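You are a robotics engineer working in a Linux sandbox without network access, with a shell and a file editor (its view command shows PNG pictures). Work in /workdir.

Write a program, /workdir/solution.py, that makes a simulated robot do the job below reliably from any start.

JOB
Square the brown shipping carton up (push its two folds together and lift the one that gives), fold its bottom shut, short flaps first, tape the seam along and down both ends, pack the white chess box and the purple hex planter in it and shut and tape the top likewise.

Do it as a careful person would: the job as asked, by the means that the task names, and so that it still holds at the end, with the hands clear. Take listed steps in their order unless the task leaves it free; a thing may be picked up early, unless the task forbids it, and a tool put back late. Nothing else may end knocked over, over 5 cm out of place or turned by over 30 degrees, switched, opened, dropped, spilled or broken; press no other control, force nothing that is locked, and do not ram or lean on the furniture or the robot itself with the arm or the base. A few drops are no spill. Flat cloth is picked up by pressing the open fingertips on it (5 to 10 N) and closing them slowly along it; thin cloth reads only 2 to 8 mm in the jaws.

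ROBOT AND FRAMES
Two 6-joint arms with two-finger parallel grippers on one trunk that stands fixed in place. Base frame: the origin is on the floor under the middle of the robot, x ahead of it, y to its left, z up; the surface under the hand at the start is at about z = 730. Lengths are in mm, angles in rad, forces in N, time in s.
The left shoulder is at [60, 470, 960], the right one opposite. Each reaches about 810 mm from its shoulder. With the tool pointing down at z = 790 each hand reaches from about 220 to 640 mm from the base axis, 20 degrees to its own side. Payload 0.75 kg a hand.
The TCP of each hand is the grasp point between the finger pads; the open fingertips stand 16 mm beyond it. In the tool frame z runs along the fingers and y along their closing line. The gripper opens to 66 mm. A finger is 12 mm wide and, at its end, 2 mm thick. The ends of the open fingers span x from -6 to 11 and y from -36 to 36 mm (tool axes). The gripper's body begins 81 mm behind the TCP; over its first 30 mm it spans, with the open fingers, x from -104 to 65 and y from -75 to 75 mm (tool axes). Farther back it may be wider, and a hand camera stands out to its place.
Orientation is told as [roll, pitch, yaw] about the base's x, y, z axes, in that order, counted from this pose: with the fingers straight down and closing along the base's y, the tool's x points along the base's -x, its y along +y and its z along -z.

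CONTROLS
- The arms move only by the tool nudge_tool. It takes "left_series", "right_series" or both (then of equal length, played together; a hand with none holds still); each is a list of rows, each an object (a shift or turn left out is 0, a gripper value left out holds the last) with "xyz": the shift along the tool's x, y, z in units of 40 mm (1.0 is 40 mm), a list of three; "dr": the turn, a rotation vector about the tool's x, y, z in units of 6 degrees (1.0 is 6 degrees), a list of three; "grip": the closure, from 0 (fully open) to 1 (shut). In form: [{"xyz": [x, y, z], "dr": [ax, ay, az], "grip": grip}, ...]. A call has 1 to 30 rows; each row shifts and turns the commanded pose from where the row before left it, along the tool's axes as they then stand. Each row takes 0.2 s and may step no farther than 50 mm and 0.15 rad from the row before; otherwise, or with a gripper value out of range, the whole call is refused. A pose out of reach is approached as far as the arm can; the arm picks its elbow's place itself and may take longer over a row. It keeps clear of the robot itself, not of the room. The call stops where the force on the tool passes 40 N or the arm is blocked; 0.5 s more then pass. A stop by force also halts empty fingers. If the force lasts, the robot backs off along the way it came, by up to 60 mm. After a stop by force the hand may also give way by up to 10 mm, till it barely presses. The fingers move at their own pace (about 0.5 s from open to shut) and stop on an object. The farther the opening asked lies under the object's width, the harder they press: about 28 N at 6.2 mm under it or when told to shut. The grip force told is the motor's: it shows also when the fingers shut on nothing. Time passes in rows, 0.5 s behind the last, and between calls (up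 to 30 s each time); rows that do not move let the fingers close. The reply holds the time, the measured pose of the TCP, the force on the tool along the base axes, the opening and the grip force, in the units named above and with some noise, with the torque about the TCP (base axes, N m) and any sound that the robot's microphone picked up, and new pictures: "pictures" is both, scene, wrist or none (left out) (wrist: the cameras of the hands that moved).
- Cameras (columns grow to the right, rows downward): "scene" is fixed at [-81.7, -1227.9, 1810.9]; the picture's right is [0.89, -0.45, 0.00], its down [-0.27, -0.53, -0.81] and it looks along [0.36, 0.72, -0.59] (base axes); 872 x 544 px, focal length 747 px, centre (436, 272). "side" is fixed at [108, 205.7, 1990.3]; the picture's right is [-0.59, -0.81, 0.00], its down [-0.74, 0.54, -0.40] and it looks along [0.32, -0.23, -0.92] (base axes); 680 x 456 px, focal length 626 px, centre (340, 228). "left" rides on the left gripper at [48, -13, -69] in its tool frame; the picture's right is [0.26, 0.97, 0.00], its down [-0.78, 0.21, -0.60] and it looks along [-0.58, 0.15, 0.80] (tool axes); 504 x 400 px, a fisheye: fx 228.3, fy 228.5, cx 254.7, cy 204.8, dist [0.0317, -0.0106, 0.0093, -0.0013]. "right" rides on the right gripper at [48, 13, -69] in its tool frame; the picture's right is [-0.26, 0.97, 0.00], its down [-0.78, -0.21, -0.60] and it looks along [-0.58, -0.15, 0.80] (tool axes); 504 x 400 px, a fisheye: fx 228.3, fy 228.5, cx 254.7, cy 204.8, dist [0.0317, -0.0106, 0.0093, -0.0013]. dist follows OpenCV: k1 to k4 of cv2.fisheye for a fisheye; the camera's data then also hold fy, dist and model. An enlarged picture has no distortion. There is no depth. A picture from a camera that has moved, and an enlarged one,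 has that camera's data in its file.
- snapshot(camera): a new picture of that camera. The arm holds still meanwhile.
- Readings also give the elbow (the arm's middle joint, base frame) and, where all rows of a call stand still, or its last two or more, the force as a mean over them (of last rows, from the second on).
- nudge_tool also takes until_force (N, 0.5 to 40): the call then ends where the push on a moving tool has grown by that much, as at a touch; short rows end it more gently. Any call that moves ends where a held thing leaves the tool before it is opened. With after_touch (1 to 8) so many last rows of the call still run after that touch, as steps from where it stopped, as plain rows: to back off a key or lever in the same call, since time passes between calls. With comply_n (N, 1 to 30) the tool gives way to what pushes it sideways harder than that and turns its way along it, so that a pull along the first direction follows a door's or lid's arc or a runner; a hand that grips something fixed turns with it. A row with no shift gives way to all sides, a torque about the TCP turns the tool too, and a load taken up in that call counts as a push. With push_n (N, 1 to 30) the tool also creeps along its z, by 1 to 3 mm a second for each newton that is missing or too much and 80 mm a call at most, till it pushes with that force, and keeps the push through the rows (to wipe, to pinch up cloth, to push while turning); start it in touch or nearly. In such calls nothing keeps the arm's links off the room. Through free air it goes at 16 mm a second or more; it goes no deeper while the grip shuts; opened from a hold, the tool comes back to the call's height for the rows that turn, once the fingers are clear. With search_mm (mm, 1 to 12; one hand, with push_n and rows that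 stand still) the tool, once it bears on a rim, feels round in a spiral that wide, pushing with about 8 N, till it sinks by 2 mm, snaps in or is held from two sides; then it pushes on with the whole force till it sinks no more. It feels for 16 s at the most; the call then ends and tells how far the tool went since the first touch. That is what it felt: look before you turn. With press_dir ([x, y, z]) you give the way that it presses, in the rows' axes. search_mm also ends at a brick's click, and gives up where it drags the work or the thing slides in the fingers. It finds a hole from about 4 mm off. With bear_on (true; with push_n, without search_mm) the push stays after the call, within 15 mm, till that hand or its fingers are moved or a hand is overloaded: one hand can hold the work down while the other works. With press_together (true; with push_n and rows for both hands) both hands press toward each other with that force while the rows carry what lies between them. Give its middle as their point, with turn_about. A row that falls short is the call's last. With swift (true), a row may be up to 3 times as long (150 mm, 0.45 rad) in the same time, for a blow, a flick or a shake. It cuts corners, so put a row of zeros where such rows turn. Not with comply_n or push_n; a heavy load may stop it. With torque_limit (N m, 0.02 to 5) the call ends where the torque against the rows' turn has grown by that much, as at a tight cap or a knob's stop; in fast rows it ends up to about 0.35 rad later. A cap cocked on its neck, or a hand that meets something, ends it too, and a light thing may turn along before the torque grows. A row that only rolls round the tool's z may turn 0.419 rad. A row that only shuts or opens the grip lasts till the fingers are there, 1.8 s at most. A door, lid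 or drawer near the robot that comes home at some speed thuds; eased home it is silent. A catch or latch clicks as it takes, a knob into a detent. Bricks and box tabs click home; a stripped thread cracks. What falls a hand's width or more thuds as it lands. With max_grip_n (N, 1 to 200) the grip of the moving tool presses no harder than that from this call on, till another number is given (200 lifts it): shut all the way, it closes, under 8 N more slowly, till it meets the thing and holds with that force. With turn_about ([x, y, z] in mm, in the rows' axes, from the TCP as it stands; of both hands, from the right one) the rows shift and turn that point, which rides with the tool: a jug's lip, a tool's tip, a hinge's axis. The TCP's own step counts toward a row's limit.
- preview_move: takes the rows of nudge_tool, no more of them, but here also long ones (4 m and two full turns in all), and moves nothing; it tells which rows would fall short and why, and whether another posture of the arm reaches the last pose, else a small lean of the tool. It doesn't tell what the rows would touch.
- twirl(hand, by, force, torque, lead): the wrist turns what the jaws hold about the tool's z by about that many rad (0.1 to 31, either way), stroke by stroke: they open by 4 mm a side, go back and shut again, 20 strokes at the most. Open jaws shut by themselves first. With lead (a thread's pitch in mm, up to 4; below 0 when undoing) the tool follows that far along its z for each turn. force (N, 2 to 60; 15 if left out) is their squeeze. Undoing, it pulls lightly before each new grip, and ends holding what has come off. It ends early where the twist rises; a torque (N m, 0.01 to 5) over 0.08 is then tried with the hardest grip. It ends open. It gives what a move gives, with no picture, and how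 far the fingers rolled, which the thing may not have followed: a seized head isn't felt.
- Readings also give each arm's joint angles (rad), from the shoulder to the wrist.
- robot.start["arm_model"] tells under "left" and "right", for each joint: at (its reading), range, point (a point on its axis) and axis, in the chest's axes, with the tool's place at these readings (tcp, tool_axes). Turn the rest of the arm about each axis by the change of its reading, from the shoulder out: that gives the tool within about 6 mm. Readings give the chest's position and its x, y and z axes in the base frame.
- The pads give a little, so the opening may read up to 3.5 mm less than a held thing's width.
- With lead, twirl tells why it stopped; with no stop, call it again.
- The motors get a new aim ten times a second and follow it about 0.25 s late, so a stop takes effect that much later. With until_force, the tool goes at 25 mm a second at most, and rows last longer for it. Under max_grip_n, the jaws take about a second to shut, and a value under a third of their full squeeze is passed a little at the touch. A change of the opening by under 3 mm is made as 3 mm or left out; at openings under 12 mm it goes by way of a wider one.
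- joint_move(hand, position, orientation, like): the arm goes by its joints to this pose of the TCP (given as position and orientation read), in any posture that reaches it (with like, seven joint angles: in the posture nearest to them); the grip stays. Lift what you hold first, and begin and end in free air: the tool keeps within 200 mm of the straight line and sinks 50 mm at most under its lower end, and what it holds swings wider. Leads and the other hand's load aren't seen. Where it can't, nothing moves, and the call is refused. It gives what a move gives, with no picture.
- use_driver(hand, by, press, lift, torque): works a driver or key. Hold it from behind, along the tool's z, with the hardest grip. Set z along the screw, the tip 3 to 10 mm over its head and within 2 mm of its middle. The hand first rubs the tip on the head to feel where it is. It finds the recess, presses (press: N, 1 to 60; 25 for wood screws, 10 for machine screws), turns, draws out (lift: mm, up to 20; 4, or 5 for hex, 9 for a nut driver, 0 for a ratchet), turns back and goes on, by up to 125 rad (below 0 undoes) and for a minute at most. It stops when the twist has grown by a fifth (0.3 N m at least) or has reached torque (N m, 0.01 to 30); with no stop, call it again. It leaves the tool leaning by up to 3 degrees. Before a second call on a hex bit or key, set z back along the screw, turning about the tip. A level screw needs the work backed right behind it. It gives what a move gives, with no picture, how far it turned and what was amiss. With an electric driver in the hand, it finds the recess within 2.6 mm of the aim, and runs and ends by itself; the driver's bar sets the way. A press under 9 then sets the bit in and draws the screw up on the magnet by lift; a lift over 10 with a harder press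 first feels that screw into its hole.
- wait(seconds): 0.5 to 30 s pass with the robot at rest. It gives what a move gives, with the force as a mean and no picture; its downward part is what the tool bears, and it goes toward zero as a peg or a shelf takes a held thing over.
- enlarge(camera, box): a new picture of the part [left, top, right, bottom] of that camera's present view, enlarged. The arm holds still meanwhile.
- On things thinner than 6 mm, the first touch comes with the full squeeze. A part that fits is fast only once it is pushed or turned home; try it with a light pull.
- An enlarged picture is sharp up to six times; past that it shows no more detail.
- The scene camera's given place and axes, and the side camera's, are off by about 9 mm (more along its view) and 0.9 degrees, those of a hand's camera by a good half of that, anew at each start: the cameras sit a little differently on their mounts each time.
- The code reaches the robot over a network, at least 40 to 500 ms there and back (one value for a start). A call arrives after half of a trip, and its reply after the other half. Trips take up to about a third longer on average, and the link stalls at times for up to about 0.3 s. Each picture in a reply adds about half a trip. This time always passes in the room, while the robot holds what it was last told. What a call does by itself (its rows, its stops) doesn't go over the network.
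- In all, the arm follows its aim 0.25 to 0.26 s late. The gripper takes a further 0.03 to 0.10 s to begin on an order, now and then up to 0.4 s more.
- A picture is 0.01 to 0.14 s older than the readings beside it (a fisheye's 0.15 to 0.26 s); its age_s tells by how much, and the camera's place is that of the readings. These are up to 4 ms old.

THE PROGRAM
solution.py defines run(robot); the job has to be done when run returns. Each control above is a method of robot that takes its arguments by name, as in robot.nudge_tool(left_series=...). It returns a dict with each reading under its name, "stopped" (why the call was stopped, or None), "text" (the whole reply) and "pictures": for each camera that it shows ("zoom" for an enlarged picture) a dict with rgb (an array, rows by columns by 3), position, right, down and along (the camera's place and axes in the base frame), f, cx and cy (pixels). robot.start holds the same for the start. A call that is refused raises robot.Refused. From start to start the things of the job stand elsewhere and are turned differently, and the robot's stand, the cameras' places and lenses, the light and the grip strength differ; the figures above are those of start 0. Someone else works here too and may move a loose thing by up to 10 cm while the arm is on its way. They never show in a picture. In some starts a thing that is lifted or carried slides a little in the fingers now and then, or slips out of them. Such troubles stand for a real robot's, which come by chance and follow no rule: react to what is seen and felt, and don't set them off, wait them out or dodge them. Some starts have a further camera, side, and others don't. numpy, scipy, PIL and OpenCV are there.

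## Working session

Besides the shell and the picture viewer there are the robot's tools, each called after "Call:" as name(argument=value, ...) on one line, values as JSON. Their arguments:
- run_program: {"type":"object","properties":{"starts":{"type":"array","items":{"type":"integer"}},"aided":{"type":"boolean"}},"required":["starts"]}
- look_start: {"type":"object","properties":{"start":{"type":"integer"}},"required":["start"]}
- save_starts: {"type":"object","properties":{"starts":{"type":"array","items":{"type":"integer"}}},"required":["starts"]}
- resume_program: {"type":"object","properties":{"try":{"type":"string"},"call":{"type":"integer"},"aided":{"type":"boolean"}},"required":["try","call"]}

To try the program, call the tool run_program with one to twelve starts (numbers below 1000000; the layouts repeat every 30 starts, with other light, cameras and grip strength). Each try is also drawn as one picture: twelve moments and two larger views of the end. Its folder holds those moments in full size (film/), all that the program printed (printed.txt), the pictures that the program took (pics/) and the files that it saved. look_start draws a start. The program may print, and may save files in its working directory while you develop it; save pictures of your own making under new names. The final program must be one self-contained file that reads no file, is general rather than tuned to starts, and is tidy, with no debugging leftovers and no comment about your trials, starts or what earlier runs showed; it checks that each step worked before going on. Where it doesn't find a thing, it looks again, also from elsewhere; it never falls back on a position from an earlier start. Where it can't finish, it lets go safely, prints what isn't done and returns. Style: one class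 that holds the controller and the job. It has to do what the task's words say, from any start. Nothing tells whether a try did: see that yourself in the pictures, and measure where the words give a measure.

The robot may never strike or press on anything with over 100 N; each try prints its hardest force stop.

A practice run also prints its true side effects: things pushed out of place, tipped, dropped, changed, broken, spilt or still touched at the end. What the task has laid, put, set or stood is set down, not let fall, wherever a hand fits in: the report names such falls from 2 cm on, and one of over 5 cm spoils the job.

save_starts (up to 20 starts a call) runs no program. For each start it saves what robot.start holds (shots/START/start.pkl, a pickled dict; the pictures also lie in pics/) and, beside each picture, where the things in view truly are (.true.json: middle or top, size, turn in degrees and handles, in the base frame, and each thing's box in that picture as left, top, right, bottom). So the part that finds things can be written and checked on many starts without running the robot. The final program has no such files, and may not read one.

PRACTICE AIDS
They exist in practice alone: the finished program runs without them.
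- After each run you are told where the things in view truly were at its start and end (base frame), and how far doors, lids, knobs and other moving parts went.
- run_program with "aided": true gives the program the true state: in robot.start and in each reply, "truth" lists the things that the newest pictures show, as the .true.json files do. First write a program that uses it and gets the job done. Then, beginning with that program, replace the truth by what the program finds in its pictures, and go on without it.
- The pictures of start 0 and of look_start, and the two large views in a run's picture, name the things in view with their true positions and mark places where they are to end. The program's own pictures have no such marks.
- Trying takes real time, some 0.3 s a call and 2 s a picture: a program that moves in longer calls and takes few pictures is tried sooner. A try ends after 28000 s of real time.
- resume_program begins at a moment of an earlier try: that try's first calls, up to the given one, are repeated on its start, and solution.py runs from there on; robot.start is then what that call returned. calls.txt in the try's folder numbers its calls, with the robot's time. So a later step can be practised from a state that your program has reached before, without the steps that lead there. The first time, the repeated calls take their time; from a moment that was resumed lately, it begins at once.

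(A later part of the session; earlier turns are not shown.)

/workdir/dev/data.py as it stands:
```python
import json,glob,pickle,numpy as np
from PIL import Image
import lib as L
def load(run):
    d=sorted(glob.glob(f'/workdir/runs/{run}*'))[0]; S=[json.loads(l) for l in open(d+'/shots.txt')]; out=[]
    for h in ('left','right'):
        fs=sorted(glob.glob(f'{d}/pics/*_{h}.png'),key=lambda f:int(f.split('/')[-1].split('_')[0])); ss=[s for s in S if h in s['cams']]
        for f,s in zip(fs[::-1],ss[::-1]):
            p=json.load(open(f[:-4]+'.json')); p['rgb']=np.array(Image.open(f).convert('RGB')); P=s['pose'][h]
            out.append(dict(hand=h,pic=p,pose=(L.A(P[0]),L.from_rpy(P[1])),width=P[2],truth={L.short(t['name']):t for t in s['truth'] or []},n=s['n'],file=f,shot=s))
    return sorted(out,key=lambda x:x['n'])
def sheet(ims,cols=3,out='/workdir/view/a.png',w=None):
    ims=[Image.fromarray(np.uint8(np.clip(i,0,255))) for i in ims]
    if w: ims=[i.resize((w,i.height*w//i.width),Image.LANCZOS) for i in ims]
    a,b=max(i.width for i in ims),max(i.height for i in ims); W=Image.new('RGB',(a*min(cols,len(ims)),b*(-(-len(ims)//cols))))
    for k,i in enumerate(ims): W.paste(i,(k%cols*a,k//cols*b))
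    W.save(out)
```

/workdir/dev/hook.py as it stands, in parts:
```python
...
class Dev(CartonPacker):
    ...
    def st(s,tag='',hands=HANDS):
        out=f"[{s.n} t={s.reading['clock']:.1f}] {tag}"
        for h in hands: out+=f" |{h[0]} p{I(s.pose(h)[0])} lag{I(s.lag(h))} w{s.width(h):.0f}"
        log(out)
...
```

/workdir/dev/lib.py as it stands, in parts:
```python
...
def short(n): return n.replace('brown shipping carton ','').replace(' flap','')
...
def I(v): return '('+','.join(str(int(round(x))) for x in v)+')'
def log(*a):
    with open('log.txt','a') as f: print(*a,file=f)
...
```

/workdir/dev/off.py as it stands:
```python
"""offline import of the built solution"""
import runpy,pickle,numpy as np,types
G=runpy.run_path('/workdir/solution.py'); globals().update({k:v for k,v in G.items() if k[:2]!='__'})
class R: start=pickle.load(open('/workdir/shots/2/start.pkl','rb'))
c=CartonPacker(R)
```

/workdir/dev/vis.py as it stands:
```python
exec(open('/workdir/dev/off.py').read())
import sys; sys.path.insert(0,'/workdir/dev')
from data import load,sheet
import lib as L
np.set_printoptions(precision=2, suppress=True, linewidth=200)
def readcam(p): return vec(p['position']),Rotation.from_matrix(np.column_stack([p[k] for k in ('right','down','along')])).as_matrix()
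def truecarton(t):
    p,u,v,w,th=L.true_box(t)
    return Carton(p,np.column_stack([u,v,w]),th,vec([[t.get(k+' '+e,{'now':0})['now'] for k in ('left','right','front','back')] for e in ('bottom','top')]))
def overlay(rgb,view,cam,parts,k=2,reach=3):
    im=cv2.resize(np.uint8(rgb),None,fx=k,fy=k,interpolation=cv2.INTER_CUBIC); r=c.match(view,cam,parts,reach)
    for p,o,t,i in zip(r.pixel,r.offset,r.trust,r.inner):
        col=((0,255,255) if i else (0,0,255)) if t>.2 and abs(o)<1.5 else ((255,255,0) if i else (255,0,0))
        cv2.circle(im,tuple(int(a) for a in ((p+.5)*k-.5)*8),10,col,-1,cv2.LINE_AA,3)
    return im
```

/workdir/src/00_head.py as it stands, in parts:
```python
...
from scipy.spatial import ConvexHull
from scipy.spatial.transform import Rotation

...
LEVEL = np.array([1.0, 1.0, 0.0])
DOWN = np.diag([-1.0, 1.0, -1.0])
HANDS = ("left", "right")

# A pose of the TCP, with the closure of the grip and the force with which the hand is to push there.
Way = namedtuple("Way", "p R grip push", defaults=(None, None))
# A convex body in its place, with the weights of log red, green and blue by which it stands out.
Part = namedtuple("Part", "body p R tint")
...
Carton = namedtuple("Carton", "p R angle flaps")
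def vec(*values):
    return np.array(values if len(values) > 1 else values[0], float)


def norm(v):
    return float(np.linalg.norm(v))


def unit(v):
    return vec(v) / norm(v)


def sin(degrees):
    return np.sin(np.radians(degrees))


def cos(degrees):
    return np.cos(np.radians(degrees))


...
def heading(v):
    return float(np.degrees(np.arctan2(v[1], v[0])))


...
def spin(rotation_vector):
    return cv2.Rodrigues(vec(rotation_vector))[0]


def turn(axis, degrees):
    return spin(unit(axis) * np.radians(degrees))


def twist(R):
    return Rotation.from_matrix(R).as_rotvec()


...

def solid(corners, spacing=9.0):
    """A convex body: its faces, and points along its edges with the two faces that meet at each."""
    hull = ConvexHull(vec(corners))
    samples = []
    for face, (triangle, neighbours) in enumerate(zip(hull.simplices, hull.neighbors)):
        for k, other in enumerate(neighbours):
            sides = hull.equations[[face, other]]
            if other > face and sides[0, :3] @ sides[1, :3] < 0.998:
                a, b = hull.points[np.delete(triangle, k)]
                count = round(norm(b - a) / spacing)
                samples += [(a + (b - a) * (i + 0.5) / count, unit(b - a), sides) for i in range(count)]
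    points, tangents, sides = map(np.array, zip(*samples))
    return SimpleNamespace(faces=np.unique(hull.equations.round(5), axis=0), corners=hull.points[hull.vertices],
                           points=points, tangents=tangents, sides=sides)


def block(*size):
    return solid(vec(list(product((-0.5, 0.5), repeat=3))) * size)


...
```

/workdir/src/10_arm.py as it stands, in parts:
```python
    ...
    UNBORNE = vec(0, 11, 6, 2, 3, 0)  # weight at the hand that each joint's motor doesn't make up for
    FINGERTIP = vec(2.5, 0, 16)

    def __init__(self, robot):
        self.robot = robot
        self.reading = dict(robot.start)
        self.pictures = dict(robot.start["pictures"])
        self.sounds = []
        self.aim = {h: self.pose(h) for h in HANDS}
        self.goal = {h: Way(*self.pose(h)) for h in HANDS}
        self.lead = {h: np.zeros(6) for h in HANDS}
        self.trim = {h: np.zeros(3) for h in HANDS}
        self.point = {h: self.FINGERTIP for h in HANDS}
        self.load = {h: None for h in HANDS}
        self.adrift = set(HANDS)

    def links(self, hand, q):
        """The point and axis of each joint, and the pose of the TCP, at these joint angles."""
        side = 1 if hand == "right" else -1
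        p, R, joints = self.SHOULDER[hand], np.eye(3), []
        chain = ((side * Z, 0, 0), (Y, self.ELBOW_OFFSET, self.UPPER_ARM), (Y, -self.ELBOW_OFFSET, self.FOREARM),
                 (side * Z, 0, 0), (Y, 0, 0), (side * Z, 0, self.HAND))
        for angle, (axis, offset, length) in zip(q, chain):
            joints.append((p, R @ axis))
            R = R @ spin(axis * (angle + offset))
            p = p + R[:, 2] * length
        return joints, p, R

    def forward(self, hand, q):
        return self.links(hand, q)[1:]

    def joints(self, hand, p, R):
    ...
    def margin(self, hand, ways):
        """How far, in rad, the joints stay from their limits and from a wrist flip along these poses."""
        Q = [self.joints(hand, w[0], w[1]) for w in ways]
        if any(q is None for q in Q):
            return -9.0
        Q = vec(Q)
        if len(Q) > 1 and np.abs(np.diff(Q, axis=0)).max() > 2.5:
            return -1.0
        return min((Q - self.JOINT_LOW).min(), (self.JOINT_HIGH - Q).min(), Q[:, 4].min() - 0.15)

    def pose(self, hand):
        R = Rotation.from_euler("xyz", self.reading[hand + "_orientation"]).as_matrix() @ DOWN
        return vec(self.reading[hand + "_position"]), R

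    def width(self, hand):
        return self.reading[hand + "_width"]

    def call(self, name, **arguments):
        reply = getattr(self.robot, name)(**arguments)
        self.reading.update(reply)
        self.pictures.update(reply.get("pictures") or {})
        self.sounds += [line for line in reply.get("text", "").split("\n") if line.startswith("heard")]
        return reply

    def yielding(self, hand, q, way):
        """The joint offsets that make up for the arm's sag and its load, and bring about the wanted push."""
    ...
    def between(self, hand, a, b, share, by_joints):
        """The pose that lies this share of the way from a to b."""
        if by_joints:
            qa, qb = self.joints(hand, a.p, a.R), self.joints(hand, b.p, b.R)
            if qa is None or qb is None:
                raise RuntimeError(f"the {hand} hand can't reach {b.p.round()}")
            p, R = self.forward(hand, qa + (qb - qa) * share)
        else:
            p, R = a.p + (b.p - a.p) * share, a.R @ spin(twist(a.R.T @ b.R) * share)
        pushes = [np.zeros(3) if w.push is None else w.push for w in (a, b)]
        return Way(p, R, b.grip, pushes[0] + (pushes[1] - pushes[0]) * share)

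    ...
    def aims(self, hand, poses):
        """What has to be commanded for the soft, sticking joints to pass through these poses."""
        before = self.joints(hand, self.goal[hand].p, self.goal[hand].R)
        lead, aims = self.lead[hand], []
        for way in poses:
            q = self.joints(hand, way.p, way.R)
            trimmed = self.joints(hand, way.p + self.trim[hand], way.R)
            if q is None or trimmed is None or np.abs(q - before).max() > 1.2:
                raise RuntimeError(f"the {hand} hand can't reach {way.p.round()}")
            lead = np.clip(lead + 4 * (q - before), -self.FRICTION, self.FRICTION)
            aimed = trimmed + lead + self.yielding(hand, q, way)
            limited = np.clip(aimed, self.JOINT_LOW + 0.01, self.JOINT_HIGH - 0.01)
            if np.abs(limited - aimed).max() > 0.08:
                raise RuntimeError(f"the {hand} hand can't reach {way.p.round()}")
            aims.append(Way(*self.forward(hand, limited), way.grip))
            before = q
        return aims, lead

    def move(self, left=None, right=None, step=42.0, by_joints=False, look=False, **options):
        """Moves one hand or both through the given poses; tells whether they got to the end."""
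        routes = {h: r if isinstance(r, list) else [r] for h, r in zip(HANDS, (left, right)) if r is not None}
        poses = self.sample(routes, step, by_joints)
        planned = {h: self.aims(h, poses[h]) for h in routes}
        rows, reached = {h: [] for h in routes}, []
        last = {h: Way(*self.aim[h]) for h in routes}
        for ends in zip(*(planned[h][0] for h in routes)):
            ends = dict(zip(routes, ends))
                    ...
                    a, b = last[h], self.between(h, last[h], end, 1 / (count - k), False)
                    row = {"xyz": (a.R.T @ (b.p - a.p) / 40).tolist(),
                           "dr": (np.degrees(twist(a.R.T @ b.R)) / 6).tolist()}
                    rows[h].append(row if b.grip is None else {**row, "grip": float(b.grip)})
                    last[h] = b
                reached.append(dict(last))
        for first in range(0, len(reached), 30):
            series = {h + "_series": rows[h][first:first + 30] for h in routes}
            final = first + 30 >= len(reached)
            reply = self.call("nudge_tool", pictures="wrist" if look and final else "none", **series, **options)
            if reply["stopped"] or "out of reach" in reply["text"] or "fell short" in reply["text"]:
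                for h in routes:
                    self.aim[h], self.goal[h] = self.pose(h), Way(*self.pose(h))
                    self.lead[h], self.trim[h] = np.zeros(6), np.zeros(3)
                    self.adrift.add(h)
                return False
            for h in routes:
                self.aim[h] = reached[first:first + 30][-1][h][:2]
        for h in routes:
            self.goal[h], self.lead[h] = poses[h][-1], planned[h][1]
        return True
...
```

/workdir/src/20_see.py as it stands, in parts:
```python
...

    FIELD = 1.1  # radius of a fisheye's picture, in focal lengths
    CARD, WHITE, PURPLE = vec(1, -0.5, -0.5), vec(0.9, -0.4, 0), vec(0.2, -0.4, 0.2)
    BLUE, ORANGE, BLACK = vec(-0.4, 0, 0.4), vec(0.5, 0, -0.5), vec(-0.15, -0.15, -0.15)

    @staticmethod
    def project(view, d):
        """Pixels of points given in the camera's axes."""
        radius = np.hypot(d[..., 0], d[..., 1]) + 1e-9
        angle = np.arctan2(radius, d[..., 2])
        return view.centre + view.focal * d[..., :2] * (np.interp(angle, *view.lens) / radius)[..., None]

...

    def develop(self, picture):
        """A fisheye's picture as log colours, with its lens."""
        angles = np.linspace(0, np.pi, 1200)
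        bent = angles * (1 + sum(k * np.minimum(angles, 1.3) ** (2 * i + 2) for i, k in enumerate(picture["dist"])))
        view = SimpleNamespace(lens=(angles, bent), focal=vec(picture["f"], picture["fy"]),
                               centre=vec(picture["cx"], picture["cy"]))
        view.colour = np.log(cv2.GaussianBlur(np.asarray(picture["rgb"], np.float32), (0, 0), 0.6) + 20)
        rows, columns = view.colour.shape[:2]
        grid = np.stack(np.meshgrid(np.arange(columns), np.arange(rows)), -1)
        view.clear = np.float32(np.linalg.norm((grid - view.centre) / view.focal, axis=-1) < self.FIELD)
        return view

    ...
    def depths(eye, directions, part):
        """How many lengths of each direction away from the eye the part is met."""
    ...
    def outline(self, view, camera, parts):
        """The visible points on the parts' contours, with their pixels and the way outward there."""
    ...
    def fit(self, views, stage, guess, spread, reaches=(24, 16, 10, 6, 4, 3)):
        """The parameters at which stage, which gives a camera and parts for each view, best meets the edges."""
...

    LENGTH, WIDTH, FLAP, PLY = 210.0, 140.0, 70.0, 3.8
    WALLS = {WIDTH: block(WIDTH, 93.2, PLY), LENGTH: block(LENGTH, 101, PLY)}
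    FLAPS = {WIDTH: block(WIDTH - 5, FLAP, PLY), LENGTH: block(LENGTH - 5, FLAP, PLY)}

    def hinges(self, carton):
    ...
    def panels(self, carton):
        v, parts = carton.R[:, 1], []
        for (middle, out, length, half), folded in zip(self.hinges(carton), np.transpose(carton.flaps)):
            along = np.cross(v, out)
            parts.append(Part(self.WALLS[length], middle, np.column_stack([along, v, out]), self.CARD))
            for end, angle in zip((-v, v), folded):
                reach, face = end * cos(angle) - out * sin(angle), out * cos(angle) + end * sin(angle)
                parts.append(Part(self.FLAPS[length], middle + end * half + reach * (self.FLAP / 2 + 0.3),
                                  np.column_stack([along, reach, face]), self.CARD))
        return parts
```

```bash
cd /workdir
python3 - <<'E'
s=open('src/00_head.py').read()
s=s.replace('''def turn(axis, degrees):''','''def swing(axis, angles):
    """The rotations about a unit axis by any array of angles in rad."""
    K = np.cross(np.eye(3), axis)
    angles = np.asarray(angles)[..., None, None]
    return np.eye(3) + np.sin(angles) * K + (1 - np.cos(angles)) * (K @ K)


def turn(axis, degrees):''')
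s=s.replace('''corners=hull.points[hull.vertices],
                           points''','''half=np.abs(hull.points).max(0),
                           points''')
open('src/00_head.py','w').write(s)
s=open('src/10_arm.py').read()
a=s.index("    def __init__"); b=s.index("    def forward")
s=s[:a]+'''    def __init__(self, robot):
        self.robot = robot
        self.reading = dict(robot.start)
        self.sounds = []
        self.errors = {h: np.zeros(12) for h in HANDS}  # of the six joints' readings, and of the camera's mount
        self.aim = {h: self.forward(h, self.angles(h)) for h in HANDS}
        self.goal = {h: Way(*self.pose(h)) for h in HANDS}
        self.lead = {h: np.zeros(6) for h in HANDS}
        self.trim = {h: np.zeros(3) for h in HANDS}
        self.point = {h: self.FINGERTIP for h in HANDS}
        self.load = {h: None for h in HANDS}
        self.held = {h: np.zeros((0, 4)) for h in HANDS}
        self.adrift = set(HANDS)
        self.things = {}

    def links(self, hand, q):
        """The point and axis of each joint, and the pose of the TCP, at these joint angles."""
        side = 1 if hand == "right" else -1
        p, R, joints = self.SHOULDER[hand], np.eye(3), []
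        chain = ((side * Z, 0, 0), (Y, self.ELBOW_OFFSET, self.UPPER_ARM), (Y, -self.ELBOW_OFFSET, self.FOREARM),
                 (side * Z, 0, 0), (Y, 0, 0), (side * Z, 0, self.HAND))
        for angle, (axis, offset, length) in zip(np.moveaxis(q, -1, 0), chain):
            joints.append((p, R @ axis))
            R = R @ (swing(axis, angle + offset) if angle.ndim else spin(axis * (angle + offset)))
            p = p + R[..., 2] * length
        return joints, p, R

'''+s[b:]
s=s.replace('''        return min((Q - self.JOINT_LOW).min(), (self.JOINT_HIGH - Q).min(), Q[:, 4].min() - 0.15)
''','''        Q = Q - self.errors[hand][:6]
        return min((Q - self.JOINT_LOW).min(), (self.JOINT_HIGH - Q).min(), Q[:, 4].min() - 0.15)
''')
a=s.index("    def pose"); b=s.index("    def width")
s=s[:a]+'''    def angles(self, hand):
        return np.delete(vec(self.reading[hand + "_joint angles"]), 2)

    def pose(self, hand):
        """Where the TCP truly is, by the readings and their known errors."""
        return self.forward(hand, self.angles(hand) + self.errors[hand][:6])

'''+s[b:]
s=s.replace('''        self.pictures.update(reply.get("pictures") or {})
''','')
s=s.replace("aimed = trimmed + lead + self.yielding(hand, q, way)","aimed = trimmed - self.errors[hand][:6] + lead + self.yielding(hand, q, way)")
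s=s.replace("by_joints=False, look=False, **options","by_joints=False, **options")
s=s.replace('''            final = first + 30 >= len(reached)
            reply = self.call("nudge_tool", pictures="wrist" if look and final else "none", **series, **options)
''','''            reply = self.call("nudge_tool", **series, **options)
''')
s=s.replace("self.aim[h], self.goal[h] = self.pose(h), Way(*self.pose(h))","self.aim[h], self.goal[h] = self.forward(h, self.angles(h)), Way(*self.pose(h))")
s=s.replace("FINGERTIP = vec(2.5, 0, 16)","FINGERTIP = vec(4, 0, 16)")
s=s.replace("raise RuntimeError(","raise Unfinished(")
s+='''
    # ------------------------------------------------------------------ ways through the room

    # Balls (x, y, z, radius, in the tool's axes) that fill a shut hand; the first four move with the fingers.
    BALLS = vec((3, 4, 0, 16), (3, -4, 0, 16), (0, 22, -42, 25), (0, -22, -42, 25), (0, 58, -90, 25), (0, -58, -90, 25),
                (0, 0, -95, 30), (54, 0, -85, 20), (-82, 0, -105, 34), (-40, 0, -120, 30), (0, 0, -145, 38),
                (0, 0, -200, 45))
    ROOM = [Part(block(1400, 2000, 200), vec(400, 0, TABLE - 100), np.eye(3), None),
            Part(block(600, 1500, 300), vec(-110, 0, 690), np.eye(3), None)]

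    def balls(self, hand, q):
        """Middles and radii of balls that fill the arm, the hand and what it holds."""
        joints, p, R = self.links(hand, q)
        local = np.vstack([self.BALLS, self.held[hand]])
        local[:4, 1] += np.sign(local[:4, 1]) * self.width(hand) / 2
        shoulder, elbow, wrist = (joints[k][0] for k in (1, 2, 4))
        arm = [wrist + (elbow - wrist) * share for share in (0.25, 0.5, 0.75, 1)] + [(elbow + shoulder) / 2]
        return (np.concatenate([p[..., None, :] + local[:, :3] @ np.swapaxes(R, -1, -2), np.stack(arm, -2)], -2),
                np.append(local[:, 3], np.full(len(arm), 48)))

    def clearance(self, hand, q, ignore=()):
        """How far the arm keeps from the room, the things in it and the other arm."""
        middles, radii = self.balls(hand, q)
        other = HANDS[hand == "left"]
        others, other_radii = self.balls(other, self.angles(other) + self.errors[other][:6])
        gaps = [(cdist(middles.reshape(-1, 3), others) - other_radii - 12).min(1).reshape(middles.shape[:-1])]
        for part in self.ROOM + [part for name, parts in self.things.items() if name not in ignore for part in parts]:
            beyond = np.abs((middles - part.p) @ part.R) - part.body.half
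            gaps.append(np.linalg.norm(np.maximum(beyond, 0), axis=-1) + np.minimum(beyond.max(-1), 0))
        return (np.min(gaps, 0) - radii).min(-1)

    def route(self, hand, way):
        """Joint angles on a short way to a pose that keeps clear of everything."""
        ends = [self.joints(hand, w.p, w.R) for w in (self.goal[hand], way)]
        if ends[0] is None or ends[1] is None:
            raise Unfinished(f"the {hand} hand can't reach {way.p.round()}")
        first, last = ends
        at_ends = self.clearance(hand, vec(ends))
        weights = vec(450, 450, 350, 120, 160, 60)
        shares = np.linspace(0, 1, 9)[1:, None]

        def costs(vias):
            stops = np.concatenate([np.broadcast_to(first, (len(vias), 1, 6)), vias,
                                    np.broadcast_to(last, (len(vias), 1, 6))], 1)
            q = (stops[:, :-1, None] + np.diff(stops, axis=1)[:, :, None] * shares).reshape(len(vias), -1, 6)
            wanted = np.minimum(32, np.minimum(*(gap - 3 + 0.2 * np.linalg.norm((q - end) * weights, axis=-1)
                                                 for gap, end in zip(at_ends, ends))))
            outreach = np.sin(q[..., 1] + self.ELBOW_OFFSET) + np.sin(q[..., 1] + q[..., 2])
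            lack = np.maximum(wanted - self.clearance(hand, q), 100 * (0.45 - outreach)).max(1).clip(0)
            return np.linalg.norm(np.diff(stops, axis=1) * weights, axis=-1).sum(1) + 60 * lack, lack

        best = first + (last - first) * vec(1 / 3, 2 / 3)[:, None]
        if costs(best[None])[1][0] == 0:
            return [last]
        dice = np.random.default_rng(0)
        low, high = np.maximum(self.JOINT_LOW + 0.15, vec(-9, -9, 0.6, -9, 0.3, -9)), self.JOINT_HIGH - 0.15
        for scale in (1, 1, 0.6, 0.4, 0.25, 0.15, 0.1):
            vias = best + scale * (dice.normal(size=(160, 2, 6)) + dice.normal(size=(160, 1, 6))) * 90 / weights.clip(200)
            vias[:20] = vec(ends) + dice.normal(size=(20, 2, 6)) * 0.08 - vec(0, 0.3, 0, 0, 0, 0)
            vias = np.concatenate([best[None], np.clip(vias, low, high)])
            cost, lack = costs(vias)
            best = vias[cost.argmin()]
        if lack[cost.argmin()] > 14:
            raise Unfinished(f"the {hand} hand finds no free way to {way.p.round()}")
        return [*best, last]

    def travel(self, hand, way, step=42.0):
        """Takes a hand to a pose through free air."""
        for _ in range(3):
            ways = [Way(*self.forward(hand, q), way.grip) for q in self.route(hand, way)]
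            if self.move(**{hand: ways}, by_joints=True, step=step):
                return
        raise Unfinished(f"the {hand} hand is held up on its way to {way.p.round()}")
'''
open('src/10_arm.py','w').write(s)
s=open('src/00_head.py').read()
s=s.replace("from scipy.spatial.transform","from scipy.spatial.distance import cdist\nfrom scipy.spatial.transform")
s=s.replace('HANDS = ("left", "right")\n','HANDS = ("left", "right")\nTABLE = 730.0\nUnfinished = RuntimeError\n')
open('src/00_head.py','w').write(s)

s=open('src/20_see.py').read()
a=s.index("    def develop"); b=s.index("    @staticmethod\n    def depths")
s=s[:a]+'''    def camera(self, hand, q, errors=None):
        """Where a hand's camera truly is, and its axes, at these readings of the joints."""
        errors = self.errors[hand] if errors is None else errors
        p, R = self.forward(hand, q + errors[:6])
        eye, axes = self.mount(hand, errors[6:])
        return p + R @ eye, R @ axes

    def mount(self, hand, errors):
        eye, axes = self.MOUNT[hand]
        return eye + errors[:3], spin(errors[3:]) @ axes

    def fingers(self, width, body):
        return [Part(body, Y * side * width / 2, np.diag([1.0, side, 1.0]), self.BLACK) for side in (1, -1)]

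    def develop(self, hand, picture):
        """A hand's picture as log colours, with its lens and the readings that belong to it."""
        angles = np.linspace(0, np.pi, 1200)
        bent = angles * (1 + sum(k * np.minimum(angles, 1.3) ** (2 * i + 2) for i, k in enumerate(picture["dist"])))
        view = SimpleNamespace(hand=hand, q=self.angles(hand), width=self.width(hand), lens=(angles, bent),
                               focal=vec(picture["f"], picture["fy"]), centre=vec(picture["cx"], picture["cy"]))
        view.colour = np.log(cv2.GaussianBlur(np.asarray(picture["rgb"], np.float32), (0, 0), 0.6) + 20)
        self.mask(view)
        return view

    def mask(self, view, hand_hides=True):
        """Marks where the picture shows the room, and not the lens's rim or the hand itself."""
        rows, columns = view.colour.shape[:2]
        d = (np.stack(np.meshgrid(np.arange(1.5, columns, 4), np.arange(1.5, rows, 4)), -1) - view.centre) / view.focal
        radius = np.linalg.norm(d, axis=-1, keepdims=True) + 1e-9
        angle = np.interp(radius, *view.lens[::-1])
        eye, axes = self.mount(view.hand, self.errors[view.hand][6:])
        rays = np.concatenate([d / radius * np.sin(angle), np.cos(angle)], -1) @ axes.T
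        clear = radius[..., 0] < self.FIELD
        if hand_hides:
            for part in [self.RAIL, *self.fingers(view.width, self.FINGER), *self.fingers(view.width, self.KNUCKLE)]:
                clear &= np.isinf(self.depths(eye, rays, part))
        view.clear = cv2.erode(cv2.resize(np.float32(clear), (columns, rows)), np.ones((3, 3), np.uint8))

    def look(self, hand):
        """A picture from a hand, taken once the arm has come to rest."""
        self.call("wait", seconds=0.5)
        return self.develop(hand, self.call("snapshot", camera=hand)["pictures"][hand])

'''+s[b:]
s=s.replace('''    FIELD = 1.1  # radius of a fisheye's picture, in focal lengths
''','''    FIELD = 1.1  # radius of a fisheye's picture, in focal lengths
    MOUNT = {"left": (vec(47.8, -12.8, -69.4), spin((-0.545, -0.4195, 1.262))),
             "right": (vec(47.8, 12.8, -69.4), spin((-0.449, -0.5824, 1.759)))}
    FINGER = solid([(-1.35, -0.2, 15), (8.8, -0.2, 15), (-1.35, 1.4, 15), (8.4, 1.4, 15), (-15.1, 3.4, -25),
                    (19, 3.4, -25), (16.8, 17.8, -25), (-11, 17.8, -25)], 4.0)
    KNUCKLE = solid([(-15, 3, -24), (20, 3, -24), (17, 18, -22), (-30, 5, -64), (26, 3, -60), (-12, 18, -22),
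                     (21, 38, -32), (21, 47, -48), (22, 47, -75), (-22, 47, -75), (-24, 4, -75), (22, 4, -75)])
    RAIL = Part(block(48, 170, 40), vec(0, 0, -92), np.eye(3), None)
''')
s=s.replace('''    LENGTH, WIDTH, FLAP, PLY = 210.0, 140.0, 70.0, 3.8
    WALLS = {WIDTH: block(WIDTH, 93.2, PLY), LENGTH: block(LENGTH, 101, PLY)}
    FLAPS = {WIDTH: block(WIDTH - 5, FLAP, PLY), LENGTH: block(LENGTH - 5, FLAP, PLY)}
''','''    LENGTH, WIDTH, FLAP, PLY = 210.0, 140.0, 72.0, 3.8
    WALLS = {WIDTH: block(WIDTH + 2, 93.2, PLY), LENGTH: block(LENGTH + 2, 101, PLY)}
    FLAPS = {WIDTH: block(WIDTH - 4.5, FLAP, PLY), LENGTH: block(LENGTH - 4.5, FLAP, PLY)}
''').replace("reach * (self.FLAP / 2 + 0.3)","reach * self.FLAP / 2")
open('src/20_see.py','w').write(s)
E
tools/build; cat > /tmp/i.py <<'E'
exec(open('/workdir/dev/vis.py').read())
S=pickle.load(open('/tmp/fing2.pkl','rb')); ims=[]
for s in S:
    v=s['v']; h=v.hand=s['h']; v.width=66; c.errors[h][:]=0; c.mask(v,False)
    parts=c.fingers(66,c.FINGER); st=lambda x:[(c.mount(h,x),parts)]
    f=c.fit([v],st,np.zeros(6),vec(7,7,7,.01,.01,.01),(32,24,16,10,6,4,3,3))
    e,a=c.mount(h,f.x); print(f.x[:3],e-s['eye'],twist(a@s['axes'].T)*1000,f.share,np.sqrt(np.diag(f.covariance)))
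    im=overlay(s['M']*1.3//1.3,v,*st(f.x)[0],k=1.3); c.errors[h][6:]=f.x; c.mask(v)
    m=cv2.resize(v.clear,None,fx=1.3,fy=1.3)>.99; im[cv2.morphologyEx(np.uint8(m),cv2.MORPH_GRADIENT,np.ones((2,2)))>0]=(255,0,255); ims.append(im)
sheet(ims,3)
E
python3 /tmp/i.py
```

```text
576 solution.py
[-3.1   5.13  4.53] [-0.03  0.49  0.55] [ 4.75 -0.8   2.09] 0.6944444444444444 [0.42 0.8  0.55 0.01 0.01 0.01]
[  0.14   7.94 -12.74] [-0.2   0.92  1.3 ] [ 7.68 -1.69  5.26] 0.6944444444444444 [0.61 0.91 0.8  0.01 0.01 0.01]
[ 0.5  -7.05 -6.22] [0.17 0.02 1.03] [-0.82 -5.04 -0.47] 0.6944444444444444 [0.57 0.87 0.74 0.01 0.01 0.01]
[-1.33 -2.16 -4.43] [-0.41 -0.02  0.57] [-0.69  4.33  1.09] 0.6944444444444444 [0.5  0.86 0.64 0.01 0.01 0.01]
[-0.11 -0.6   4.39] [-0.1   0.47  0.22] [3.03 2.06 3.46] 0.6944444444444444 [0.45 0.81 0.58 0.01 0.01 0.01]
[ 3.98  0.78 -9.75] [-1.    0.2   0.44] [ 2.86 11.15  0.34] 0.6944444444444444 [0.59 0.94 0.73 0.01 0.01 0.01]
```

View /workdir/view/a.png

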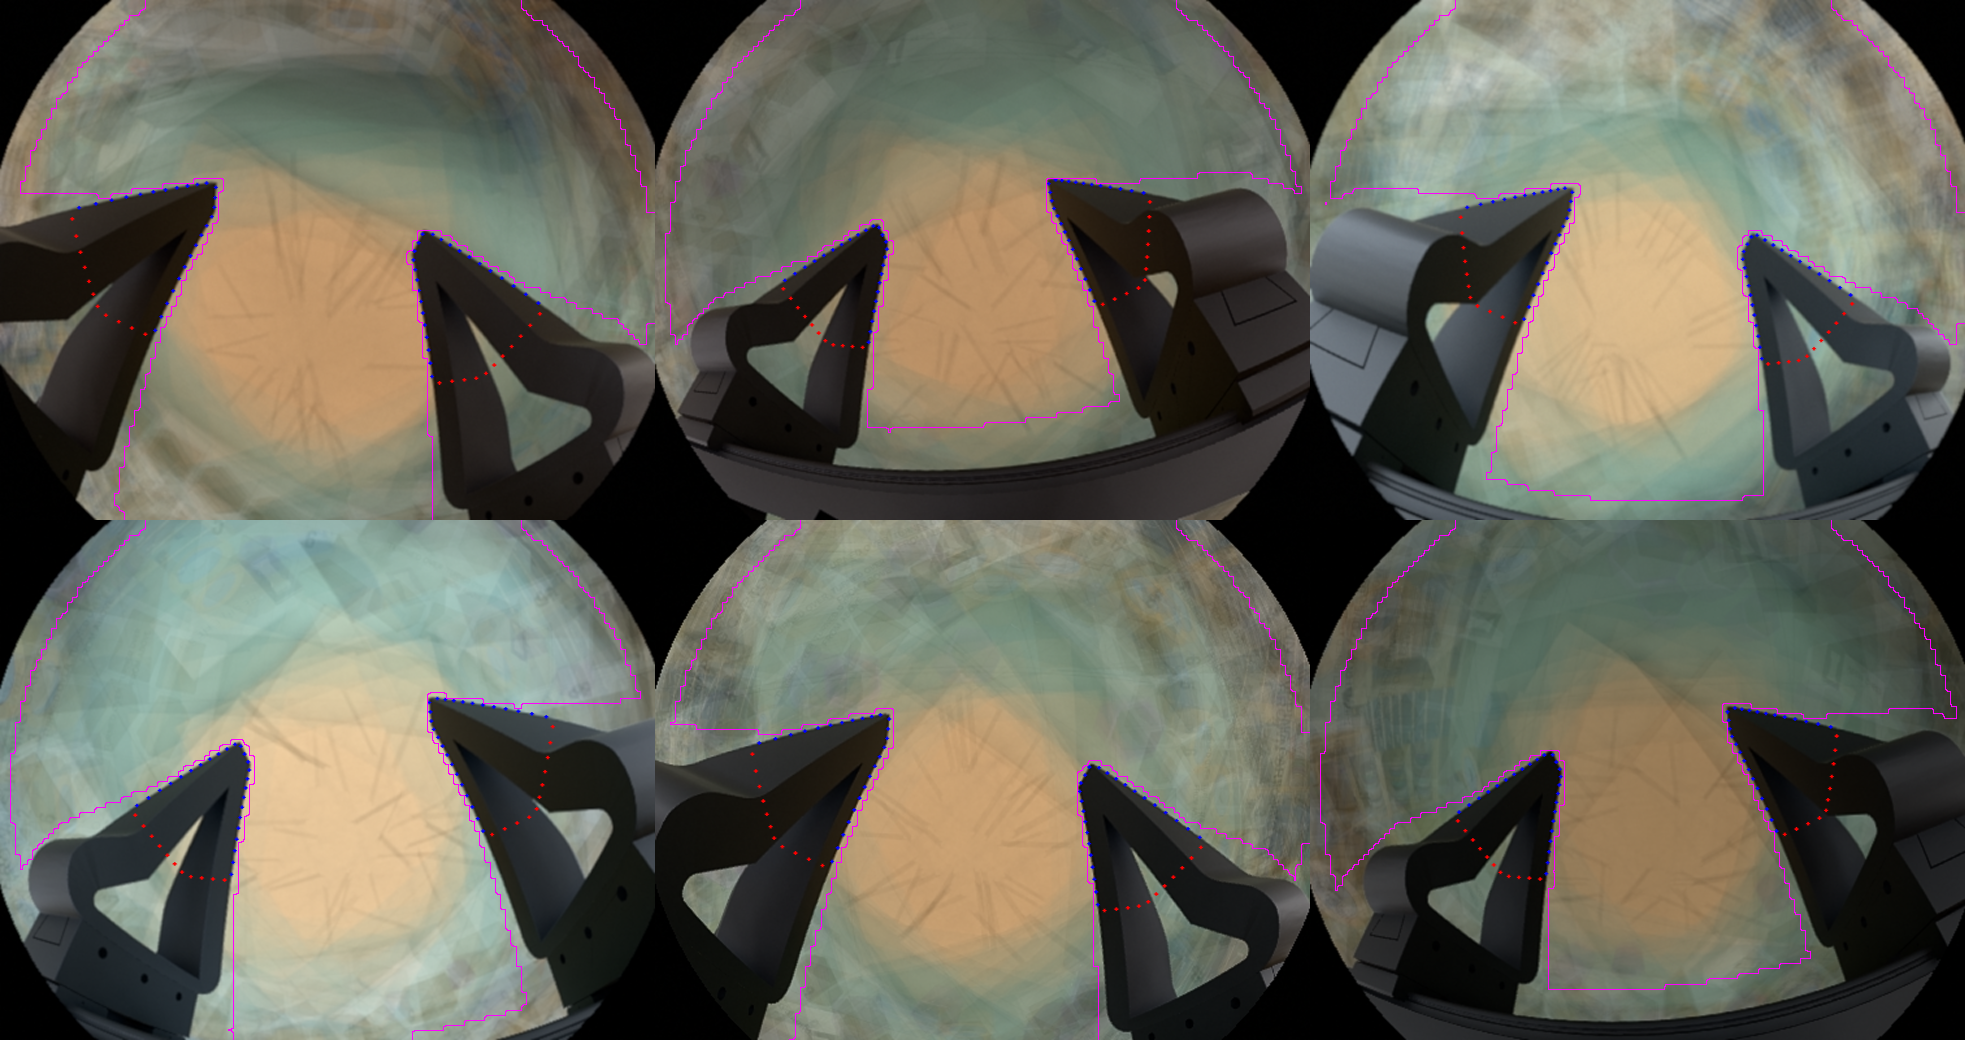

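```bash
cd /workdir && python3 - <<'E'
s=open('src/00_head.py').read()
s=s.replace("def solid(corners, spacing=9.0):","def solid(corners, spacing=9.0, above=-np.inf):")
s=s.replace("count = round(norm(b - a) / spacing)","count = round(norm(b - a) / spacing) if max(a[2], b[2]) > above else 0")
s=s.replace('''points along its edges with the two faces that meet at each."""''','''points along its edges (above a height) with the two faces that meet at each."""''')
open('src/00_head.py','w').write(s)
s=open('src/20_see.py').read()
s=s.replace("(-11, 17.8, -25)], 4.0)","(-11, 17.8, -25)], 4.0, -20)").replace("vec(0, 0, -92), np.eye(3), None)","vec(0, 0, -91), np.eye(3), None)")
open('src/20_see.py','w').write(s)
E
tools/build; cat > /tmp/j.py <<'E'
exec(open('/workdir/dev/vis.py').read())
import glob,json
T={}
for st in range(30):
    t={}
    for f in glob.glob(f'/workdir/shots/{st}/**/*.true.json',recursive=True):
        j=json.load(open(f)); j=j if isinstance(j,list) else j.get('things',j)
        for x in j: t[L.short(x['name'])]=x
    T[st]=t; K=truecarton(t); g=lambda k:(L.I(t[k]['centre'][:2])+f"{t[k]['yaw']:.0f}") if k in t else '?'
    print(st,'flat',L.I(K.p[:2]),round(heading(K.R[:,0])),'chess',g('white chess box'),'pl',g('purple hex planter'),'leaf',g('carton leaflet'),'gun',g('blue tape gun'))
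print(T[0]['carton leaflet']); print(set(k for t in T.values() for k in t))
pickle.dump(T,open('/workdir/dev/truths.pkl','wb'))
E
python3 /tmp/j.py
```

```text
576 solution.py
0 flat (404,-159) -123 chess (529,107)-51 pl (491,216)-12 leaf ? gun ?
1 flat (487,-304) -68 chess (389,0)-88 pl (534,55)161 leaf (813,-261)-89 gun ?
2 flat (373,-156) -100 chess (536,98)-46 pl (477,228)-63 leaf (779,-173)-94 gun ?
3 flat (543,-309) -107 chess (612,74)-179 pl (599,181)30 leaf ? gun ?
4 flat (385,-191) 153 chess (476,177)-9 pl (361,39)28 leaf (816,-263)-91 gun (580,-558)-1
5 flat (522,-345) -94 chess (465,-33)163 pl (560,63)94 leaf ? gun ?
6 flat (429,-218) -96 chess (484,36)-171 pl (368,166)110 leaf ? gun ?
7 flat (486,-290) -91 chess (558,61)53 pl (562,281)47 leaf ? gun ?
8 flat (431,-362) -95 chess (447,60)110 pl (542,-79)146 leaf ? gun ?
9 flat (515,-240) -81 chess (553,51)75 pl (483,166)-90 leaf ? gun (637,-548)-17
10 flat (471,-332) -109 chess (435,-31)-29 pl (484,110)156 leaf ? gun ?
11 flat (435,-333) -69 chess (517,-56)-80 pl (445,80)142 leaf ? gun (571,-665)-22
12 flat (449,-243) -46 chess (521,2)-69 pl (383,89)168 leaf ? gun ?
13 flat (455,-209) -98 chess (526,90)-89 pl (325,138)-140 leaf (814,-264)-92 gun (573,-593)-3
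14 flat (601,-353) -90 chess (531,-28)-66 pl (538,100)-91 leaf ? gun ?
15 flat (443,-146) -94 chess (287,148)63 pl (470,86)25 leaf ? gun ?
16 flat (564,-302) -93 chess (502,-5)-13 pl (482,109)163 leaf ? gun ?
17 flat (390,-221) -136 chess (508,19)-64 pl (421,165)65 leaf ? gun ?
18 flat (498,-203) -81 chess (555,123)-62 pl (530,314)99 leaf (805,-164)-89 gun ?
19 flat (455,-188) 0 chess (486,56)53 pl (463,232)-137 leaf (781,-201)-87 gun (610,-497)0
20 flat (419,-176) -83 chess (499,151)-10 pl (266,120)178 leaf ? gun ?
21 flat (518,-268) -101 chess (386,187)149 pl (482,-18)-35 leaf (824,-250)-90 gun (597,-594)-23
22 flat (370,-85) -173 chess (472,127)31 pl (326,181)-60 leaf ? gun ?
23 flat (508,-344) -91 chess (441,4)-73 pl (384,174)-52 leaf (730,-258)-90 gun ?
24 flat (392,-242) 144 chess (421,58)5 pl (462,201)105 leaf ? gun ?
25 flat (441,-237) -140 chess (415,59)-110 pl (538,141)-96 leaf ? gun ?
26 flat (413,-210) -126 chess (548,33)145 pl (521,153)115 leaf ? gun ?
27 flat (520,-285) -92 chess (467,-20)-62 pl (416,125)-123 leaf ? gun ?
28 flat (446,-140) 162 chess (327,61)165 pl (487,167)-96 leaf (824,-200)-90 gun (617,-535)-16
29 flat (418,-154) -98 chess (481,171)139 pl (409,283)148 leaf ? gun ?Traceback (most recent call last):
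  File "/tmp/j.py", line 11, in <module>
    print(T[0]['carton leaflet']); print(set(k for t in T.values() for k in t))
          ~~~~^^^^^^^^^^^^^^^^^^
KeyError: 'carton leaflet'
```

```bash
cd /workdir && sed -i "s/print(T\[0\]\['carton leaflet'\])/print(T[1]['carton leaflet'],T[23]['carton leaflet'],T[4]['blue tape gun'])/" /tmp/j.py && python3 /tmp/j.py | tail -2 | cut -c1-700; cat > /tmp/k.py <<'E'
exec(open('/workdir/dev/vis.py').read())
import time
rng=np.random.default_rng(1)
c.things={'leaflet':[Part(block(300,620,280),vec(640+150,-230,TABLE+140),np.eye(3),None)],'low':[Part(block(900,1800,60),vec(450,0,TABLE+30),np.eye(3),None)]}
PARK={'left':Way(vec(330,470,1050),DOWN),'right':Way(vec(330,-470,1050),DOWN)}
def setq(h,q): c.reading[h+'_joint angles']=np.insert(q,2,0); c.goal[h]=Way(*c.forward(h,q))
for h in HANDS: setq(h,c.joints(h,*PARK[h][:2])); print(c.angles(h))
def flat(x,y,a): return Carton(vec(x,y,736.3),turn(Z,a),2,np.zeros((2,4)))
FL=[flat(390,-150,-120),flat(520,-330,-92),flat(430,-340,-70),flat(500,-210,-85),flat(380,-100,170),flat(590,-350,-90)]
pic=c.robot.start['pictures']
sp=np.r_[.02,.02,.02,.05,.05,.035,np.full(3,1.),np.full(3,.008)]
def info(h,q,v):
    out=[]
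    for K in FL:
        parts=c.panels(K); r=c.outline(v,c.camera(h,q),parts); k=~r.inner
        if k.sum()<5: out.append(np.zeros((27,27))); continue
        p,R=(vec([a[j] for a in parts])[r.owner] for j in (1,2)); W=(p+np.einsum('nij,nj->ni',R,r.local))[k]
        def f(x,y=np.zeros(3)):
            e,a=c.camera(h,q,x); return (c.project(v,((W-K.p)@spin(Z*y[2]).T+K.p+vec(y[0],y[1],0)-e)@a)*r.across[k]).sum(1)
        f0=f(np.zeros(12)); J=np.zeros((k.sum(),27)); o=0 if h=='left' else 12
        for i in range(12): J[:,o+i]=(f(np.eye(12)[i]*sp[i]*.01)-f0)/.01
        for i,s in enumerate((30,30,.2)): J[:,24+i]=(f(np.zeros(12),np.eye(3)[i]*s*.01)-f0)/.01
        # per-view slop of the joints
        N=J[:,o:o+6]/sp[:6]*vec(.001,.002,.002,.003,.002,.003); C=np.eye(len(J))*2**2+N@N.T
        out.append(J.T@np.linalg.solve(C,J))
    return vec(out)
C={}
for h in HANDS:
    v=c.develop(h,pic[h]); C[h]=[]; e,a=c.MOUNT[h]; look=a@unit(vec(0,.25,1)); t0=time.time()
    while len(C[h])<260:
        R=spin(rng.uniform(-1,1,3)*vec(1,1,0))@turn(Z,rng.uniform(-180,180))@DOWN; d=R@look
        if d[2]>-.6: continue
        p=vec(460,-240,735)+rng.uniform(-70,70,3)*LEVEL-d*rng.uniform(220,400)-R@e; w=Way(p,R)
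        if c.margin(h,[w])<.25: continue
        q=c.joints(h,p,R)
        if c.clearance(h,q)<50 or q[2]<.7 or np.sin(q[1]+.2)+np.sin(q[1]+q[2])<.65: continue
        C[h].append((q,info(h,q,v)))
    print(h,time.time()-t0)
WK={}
for h in HANDS:
    Js=[]
    while len(Js)<60:
        R=spin(rng.uniform(-1,1,3)*vec(.8,.8,0))@turn(Z,rng.uniform(-180,180))@DOWN; p=rng.uniform((250,-330 if h=='right' else -130,745),(550,50 if h=='right' else 280,900))
        if c.margin(h,[Way(p,R)])<.1: continue
        q=c.joints(h,p,R); J=np.zeros((3,27)); o=0 if h=='left' else 12
        for i,(at,ax) in enumerate(c.links(h,q)[0]): J[:,o+i]=np.cross(ax,p+R[:,2]*16-at)*sp[i]
        Js.append(J)
    WK[h]=np.mean([J.T@J for J in Js],0)
pickle.dump((C,WK),open('/tmp/cand.pkl','wb'))
E
time python3 /tmp/k.py
```

```text
{'name': 'carton leaflet', 'centre': [813.0, -261.0, 863.0], 'size': [420.0, 193.0, 265.0], 'yaw': -89.0, 'tilt': 0, 'foot_top_z': [730.0, 995.0]} {'name': 'carton leaflet', 'centre': [730.0, -258.0, 863.0], 'size': [420.0, 193.0, 265.0], 'yaw': -90.0, 'tilt': 0, 'foot_top_z': [730.0, 995.0], 'box': [26, 220, 204, 362]} {'name': 'blue tape gun', 'centre': [580.0, -558.0, 759.0], 'size': [307.0, 125.0, 58.0], 'yaw': -1.0, 'tilt': 0, 'foot_top_z': [730.0, 788.0], 'handles': [[487.0, -573.0, 759.0]]}
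{'carton leaflet', 'inside', 'right bottom', 'left wall', 'blue tape gun', 'back wall', 'front bottom', 'brown shipping carton', 'left top', 'front top', 'white chess box', 'back top', 'back bottom', 'left bottom', 'right wall', 'right top', 'purple hex planter'}
[-0.   -0.29  1.91 -0.    1.52 -0.  ]
[ 0.   -0.29  1.91  0.    1.52  0.  ]
left 8.997703075408936
right 8.045764207839966
real	0m17.427s
user	0m17.589s
sys	0m0.040s
```

```bash
cd /workdir && cat > /tmp/l.py <<'E'
exec(open('/workdir/dev/vis.py').read())
C,WK=pickle.load(open('/tmp/cand.pkl','rb'))
def err(sel):
    I=np.eye(27)+sum(C[h][i][1] for h in HANDS for i in sel[h]); S=np.linalg.inv(I)
    return np.sqrt(np.einsum('fij,hij->fh',S,vec([WK[h] for h in HANDS])))
def cost(sel): return (err(sel)**2).mean()
sel={h:[0] for h in HANDS}
for n in range(1,9):
    for h in HANDS:
        if n>1: sel[h].append(0)
    for rep in range(2):
      for h in HANDS:
        for k in range(n-1,-1,-1):
            def f(i): s=dict(sel); s[h]=sel[h][:k]+[i]+sel[h][k+1:]; return cost(s)
            sel[h][k]=min(range(len(C[h])),key=f)
    print(n,err(sel).T.ravel())
    if n==6:
        from itertools import permutations
        for h in HANDS:
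            w=vec(450,450,350,300,300,300); park=vec(0,-.29,1.91,0,1.52,0)
            Q=min(permutations([C[h][i][0] for i in sel[h]]),key=lambda Q:np.abs(np.diff([park,*Q,park],axis=0)*w).max(1).sum())
            print(h,[tuple(float(x) for x in q.round(2)) for q in Q]); print([ (L.I(c.camera(h,q)[0]),L.I(c.camera(h,q)[1][:,2]*100)) for q in Q])
E
python3 /tmp/l.py
```

```text
1 [6.95 6.9  7.73 6.64 7.37 7.24 6.27 6.31 6.18 5.76 5.96 7.4 ]
2 [3.49 3.47 3.2  3.32 3.41 3.68 3.88 3.64 4.15 3.55 4.02 3.68]
3 [2.55 2.55 2.46 2.55 2.7  2.73 2.59 2.52 2.76 2.44 2.75 2.63]
4 [2.07 2.12 2.11 2.01 2.14 2.27 2.25 2.14 2.3  2.09 2.28 2.16]
5 [1.85 1.9  1.87 1.77 1.84 2.03 2.   1.91 2.   1.86 1.92 1.93]
6 [1.74 1.75 1.69 1.69 1.78 1.86 1.8  1.7  1.76 1.74 1.83 1.67]
left [(0.86, 0.92, 0.8, -0.08, 0.64, -2.09), (1.3, 0.97, 0.86, -1.24, 0.52, -2.5), (1.27, 0.4, 1.76, -1.21, 0.99, -0.37), (1.27, 0.48, 1.44, 0.44, 0.75, 0.81), (0.75, 0.97, 0.7, 0.83, 1.63, 0.13), (0.61, 0.78, 1.24, 1.18, 1.41, -0.17)]
[('(538,-8,972)', '(-11,-68,-72)'), ('(297,-192,994)', '(59,-17,-79)'), ('(307,105,993)', '(48,-56,-67)'), ('(136,-54,994)', '(48,-43,-77)'), ('(367,37,986)', '(1,-63,-78)'), ('(377,91,971)', '(6,-80,-59)')]
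right [(0.72, 0.89, 0.81, -0.12, 1.36, 2.46), (1.21, 0.01, 2.11, -0.23, 1.37, 0.42), (0.98, 0.11, 2.55, -2.64, 0.78, -1.41), (1.06, 0.84, 1.16, -1.08, 1.62, -1.55), (0.08, 0.0, 2.31, -0.38, 0.43, -1.54), (-0.13, 0.54, 1.63, 0.82, 1.87, -0.18)]
[('(524,-52,936)', '(-11,-58,-81)'), ('(143,-250,989)', '(56,2,-83)'), ('(277,-169,970)', '(78,-3,-62)'), ('(428,-92,980)', '(26,-44,-86)'), ('(399,-513,948)', '(30,49,-82)'), ('(410,-433,1007)', '(-2,66,-75)')]
7 [1.57 1.57 1.53 1.49 1.57 1.69 1.71 1.65 1.74 1.6  1.74 1.63]
8 [1.5  1.51 1.44 1.41 1.5  1.63 1.61 1.54 1.59 1.5  1.6  1.53]
```

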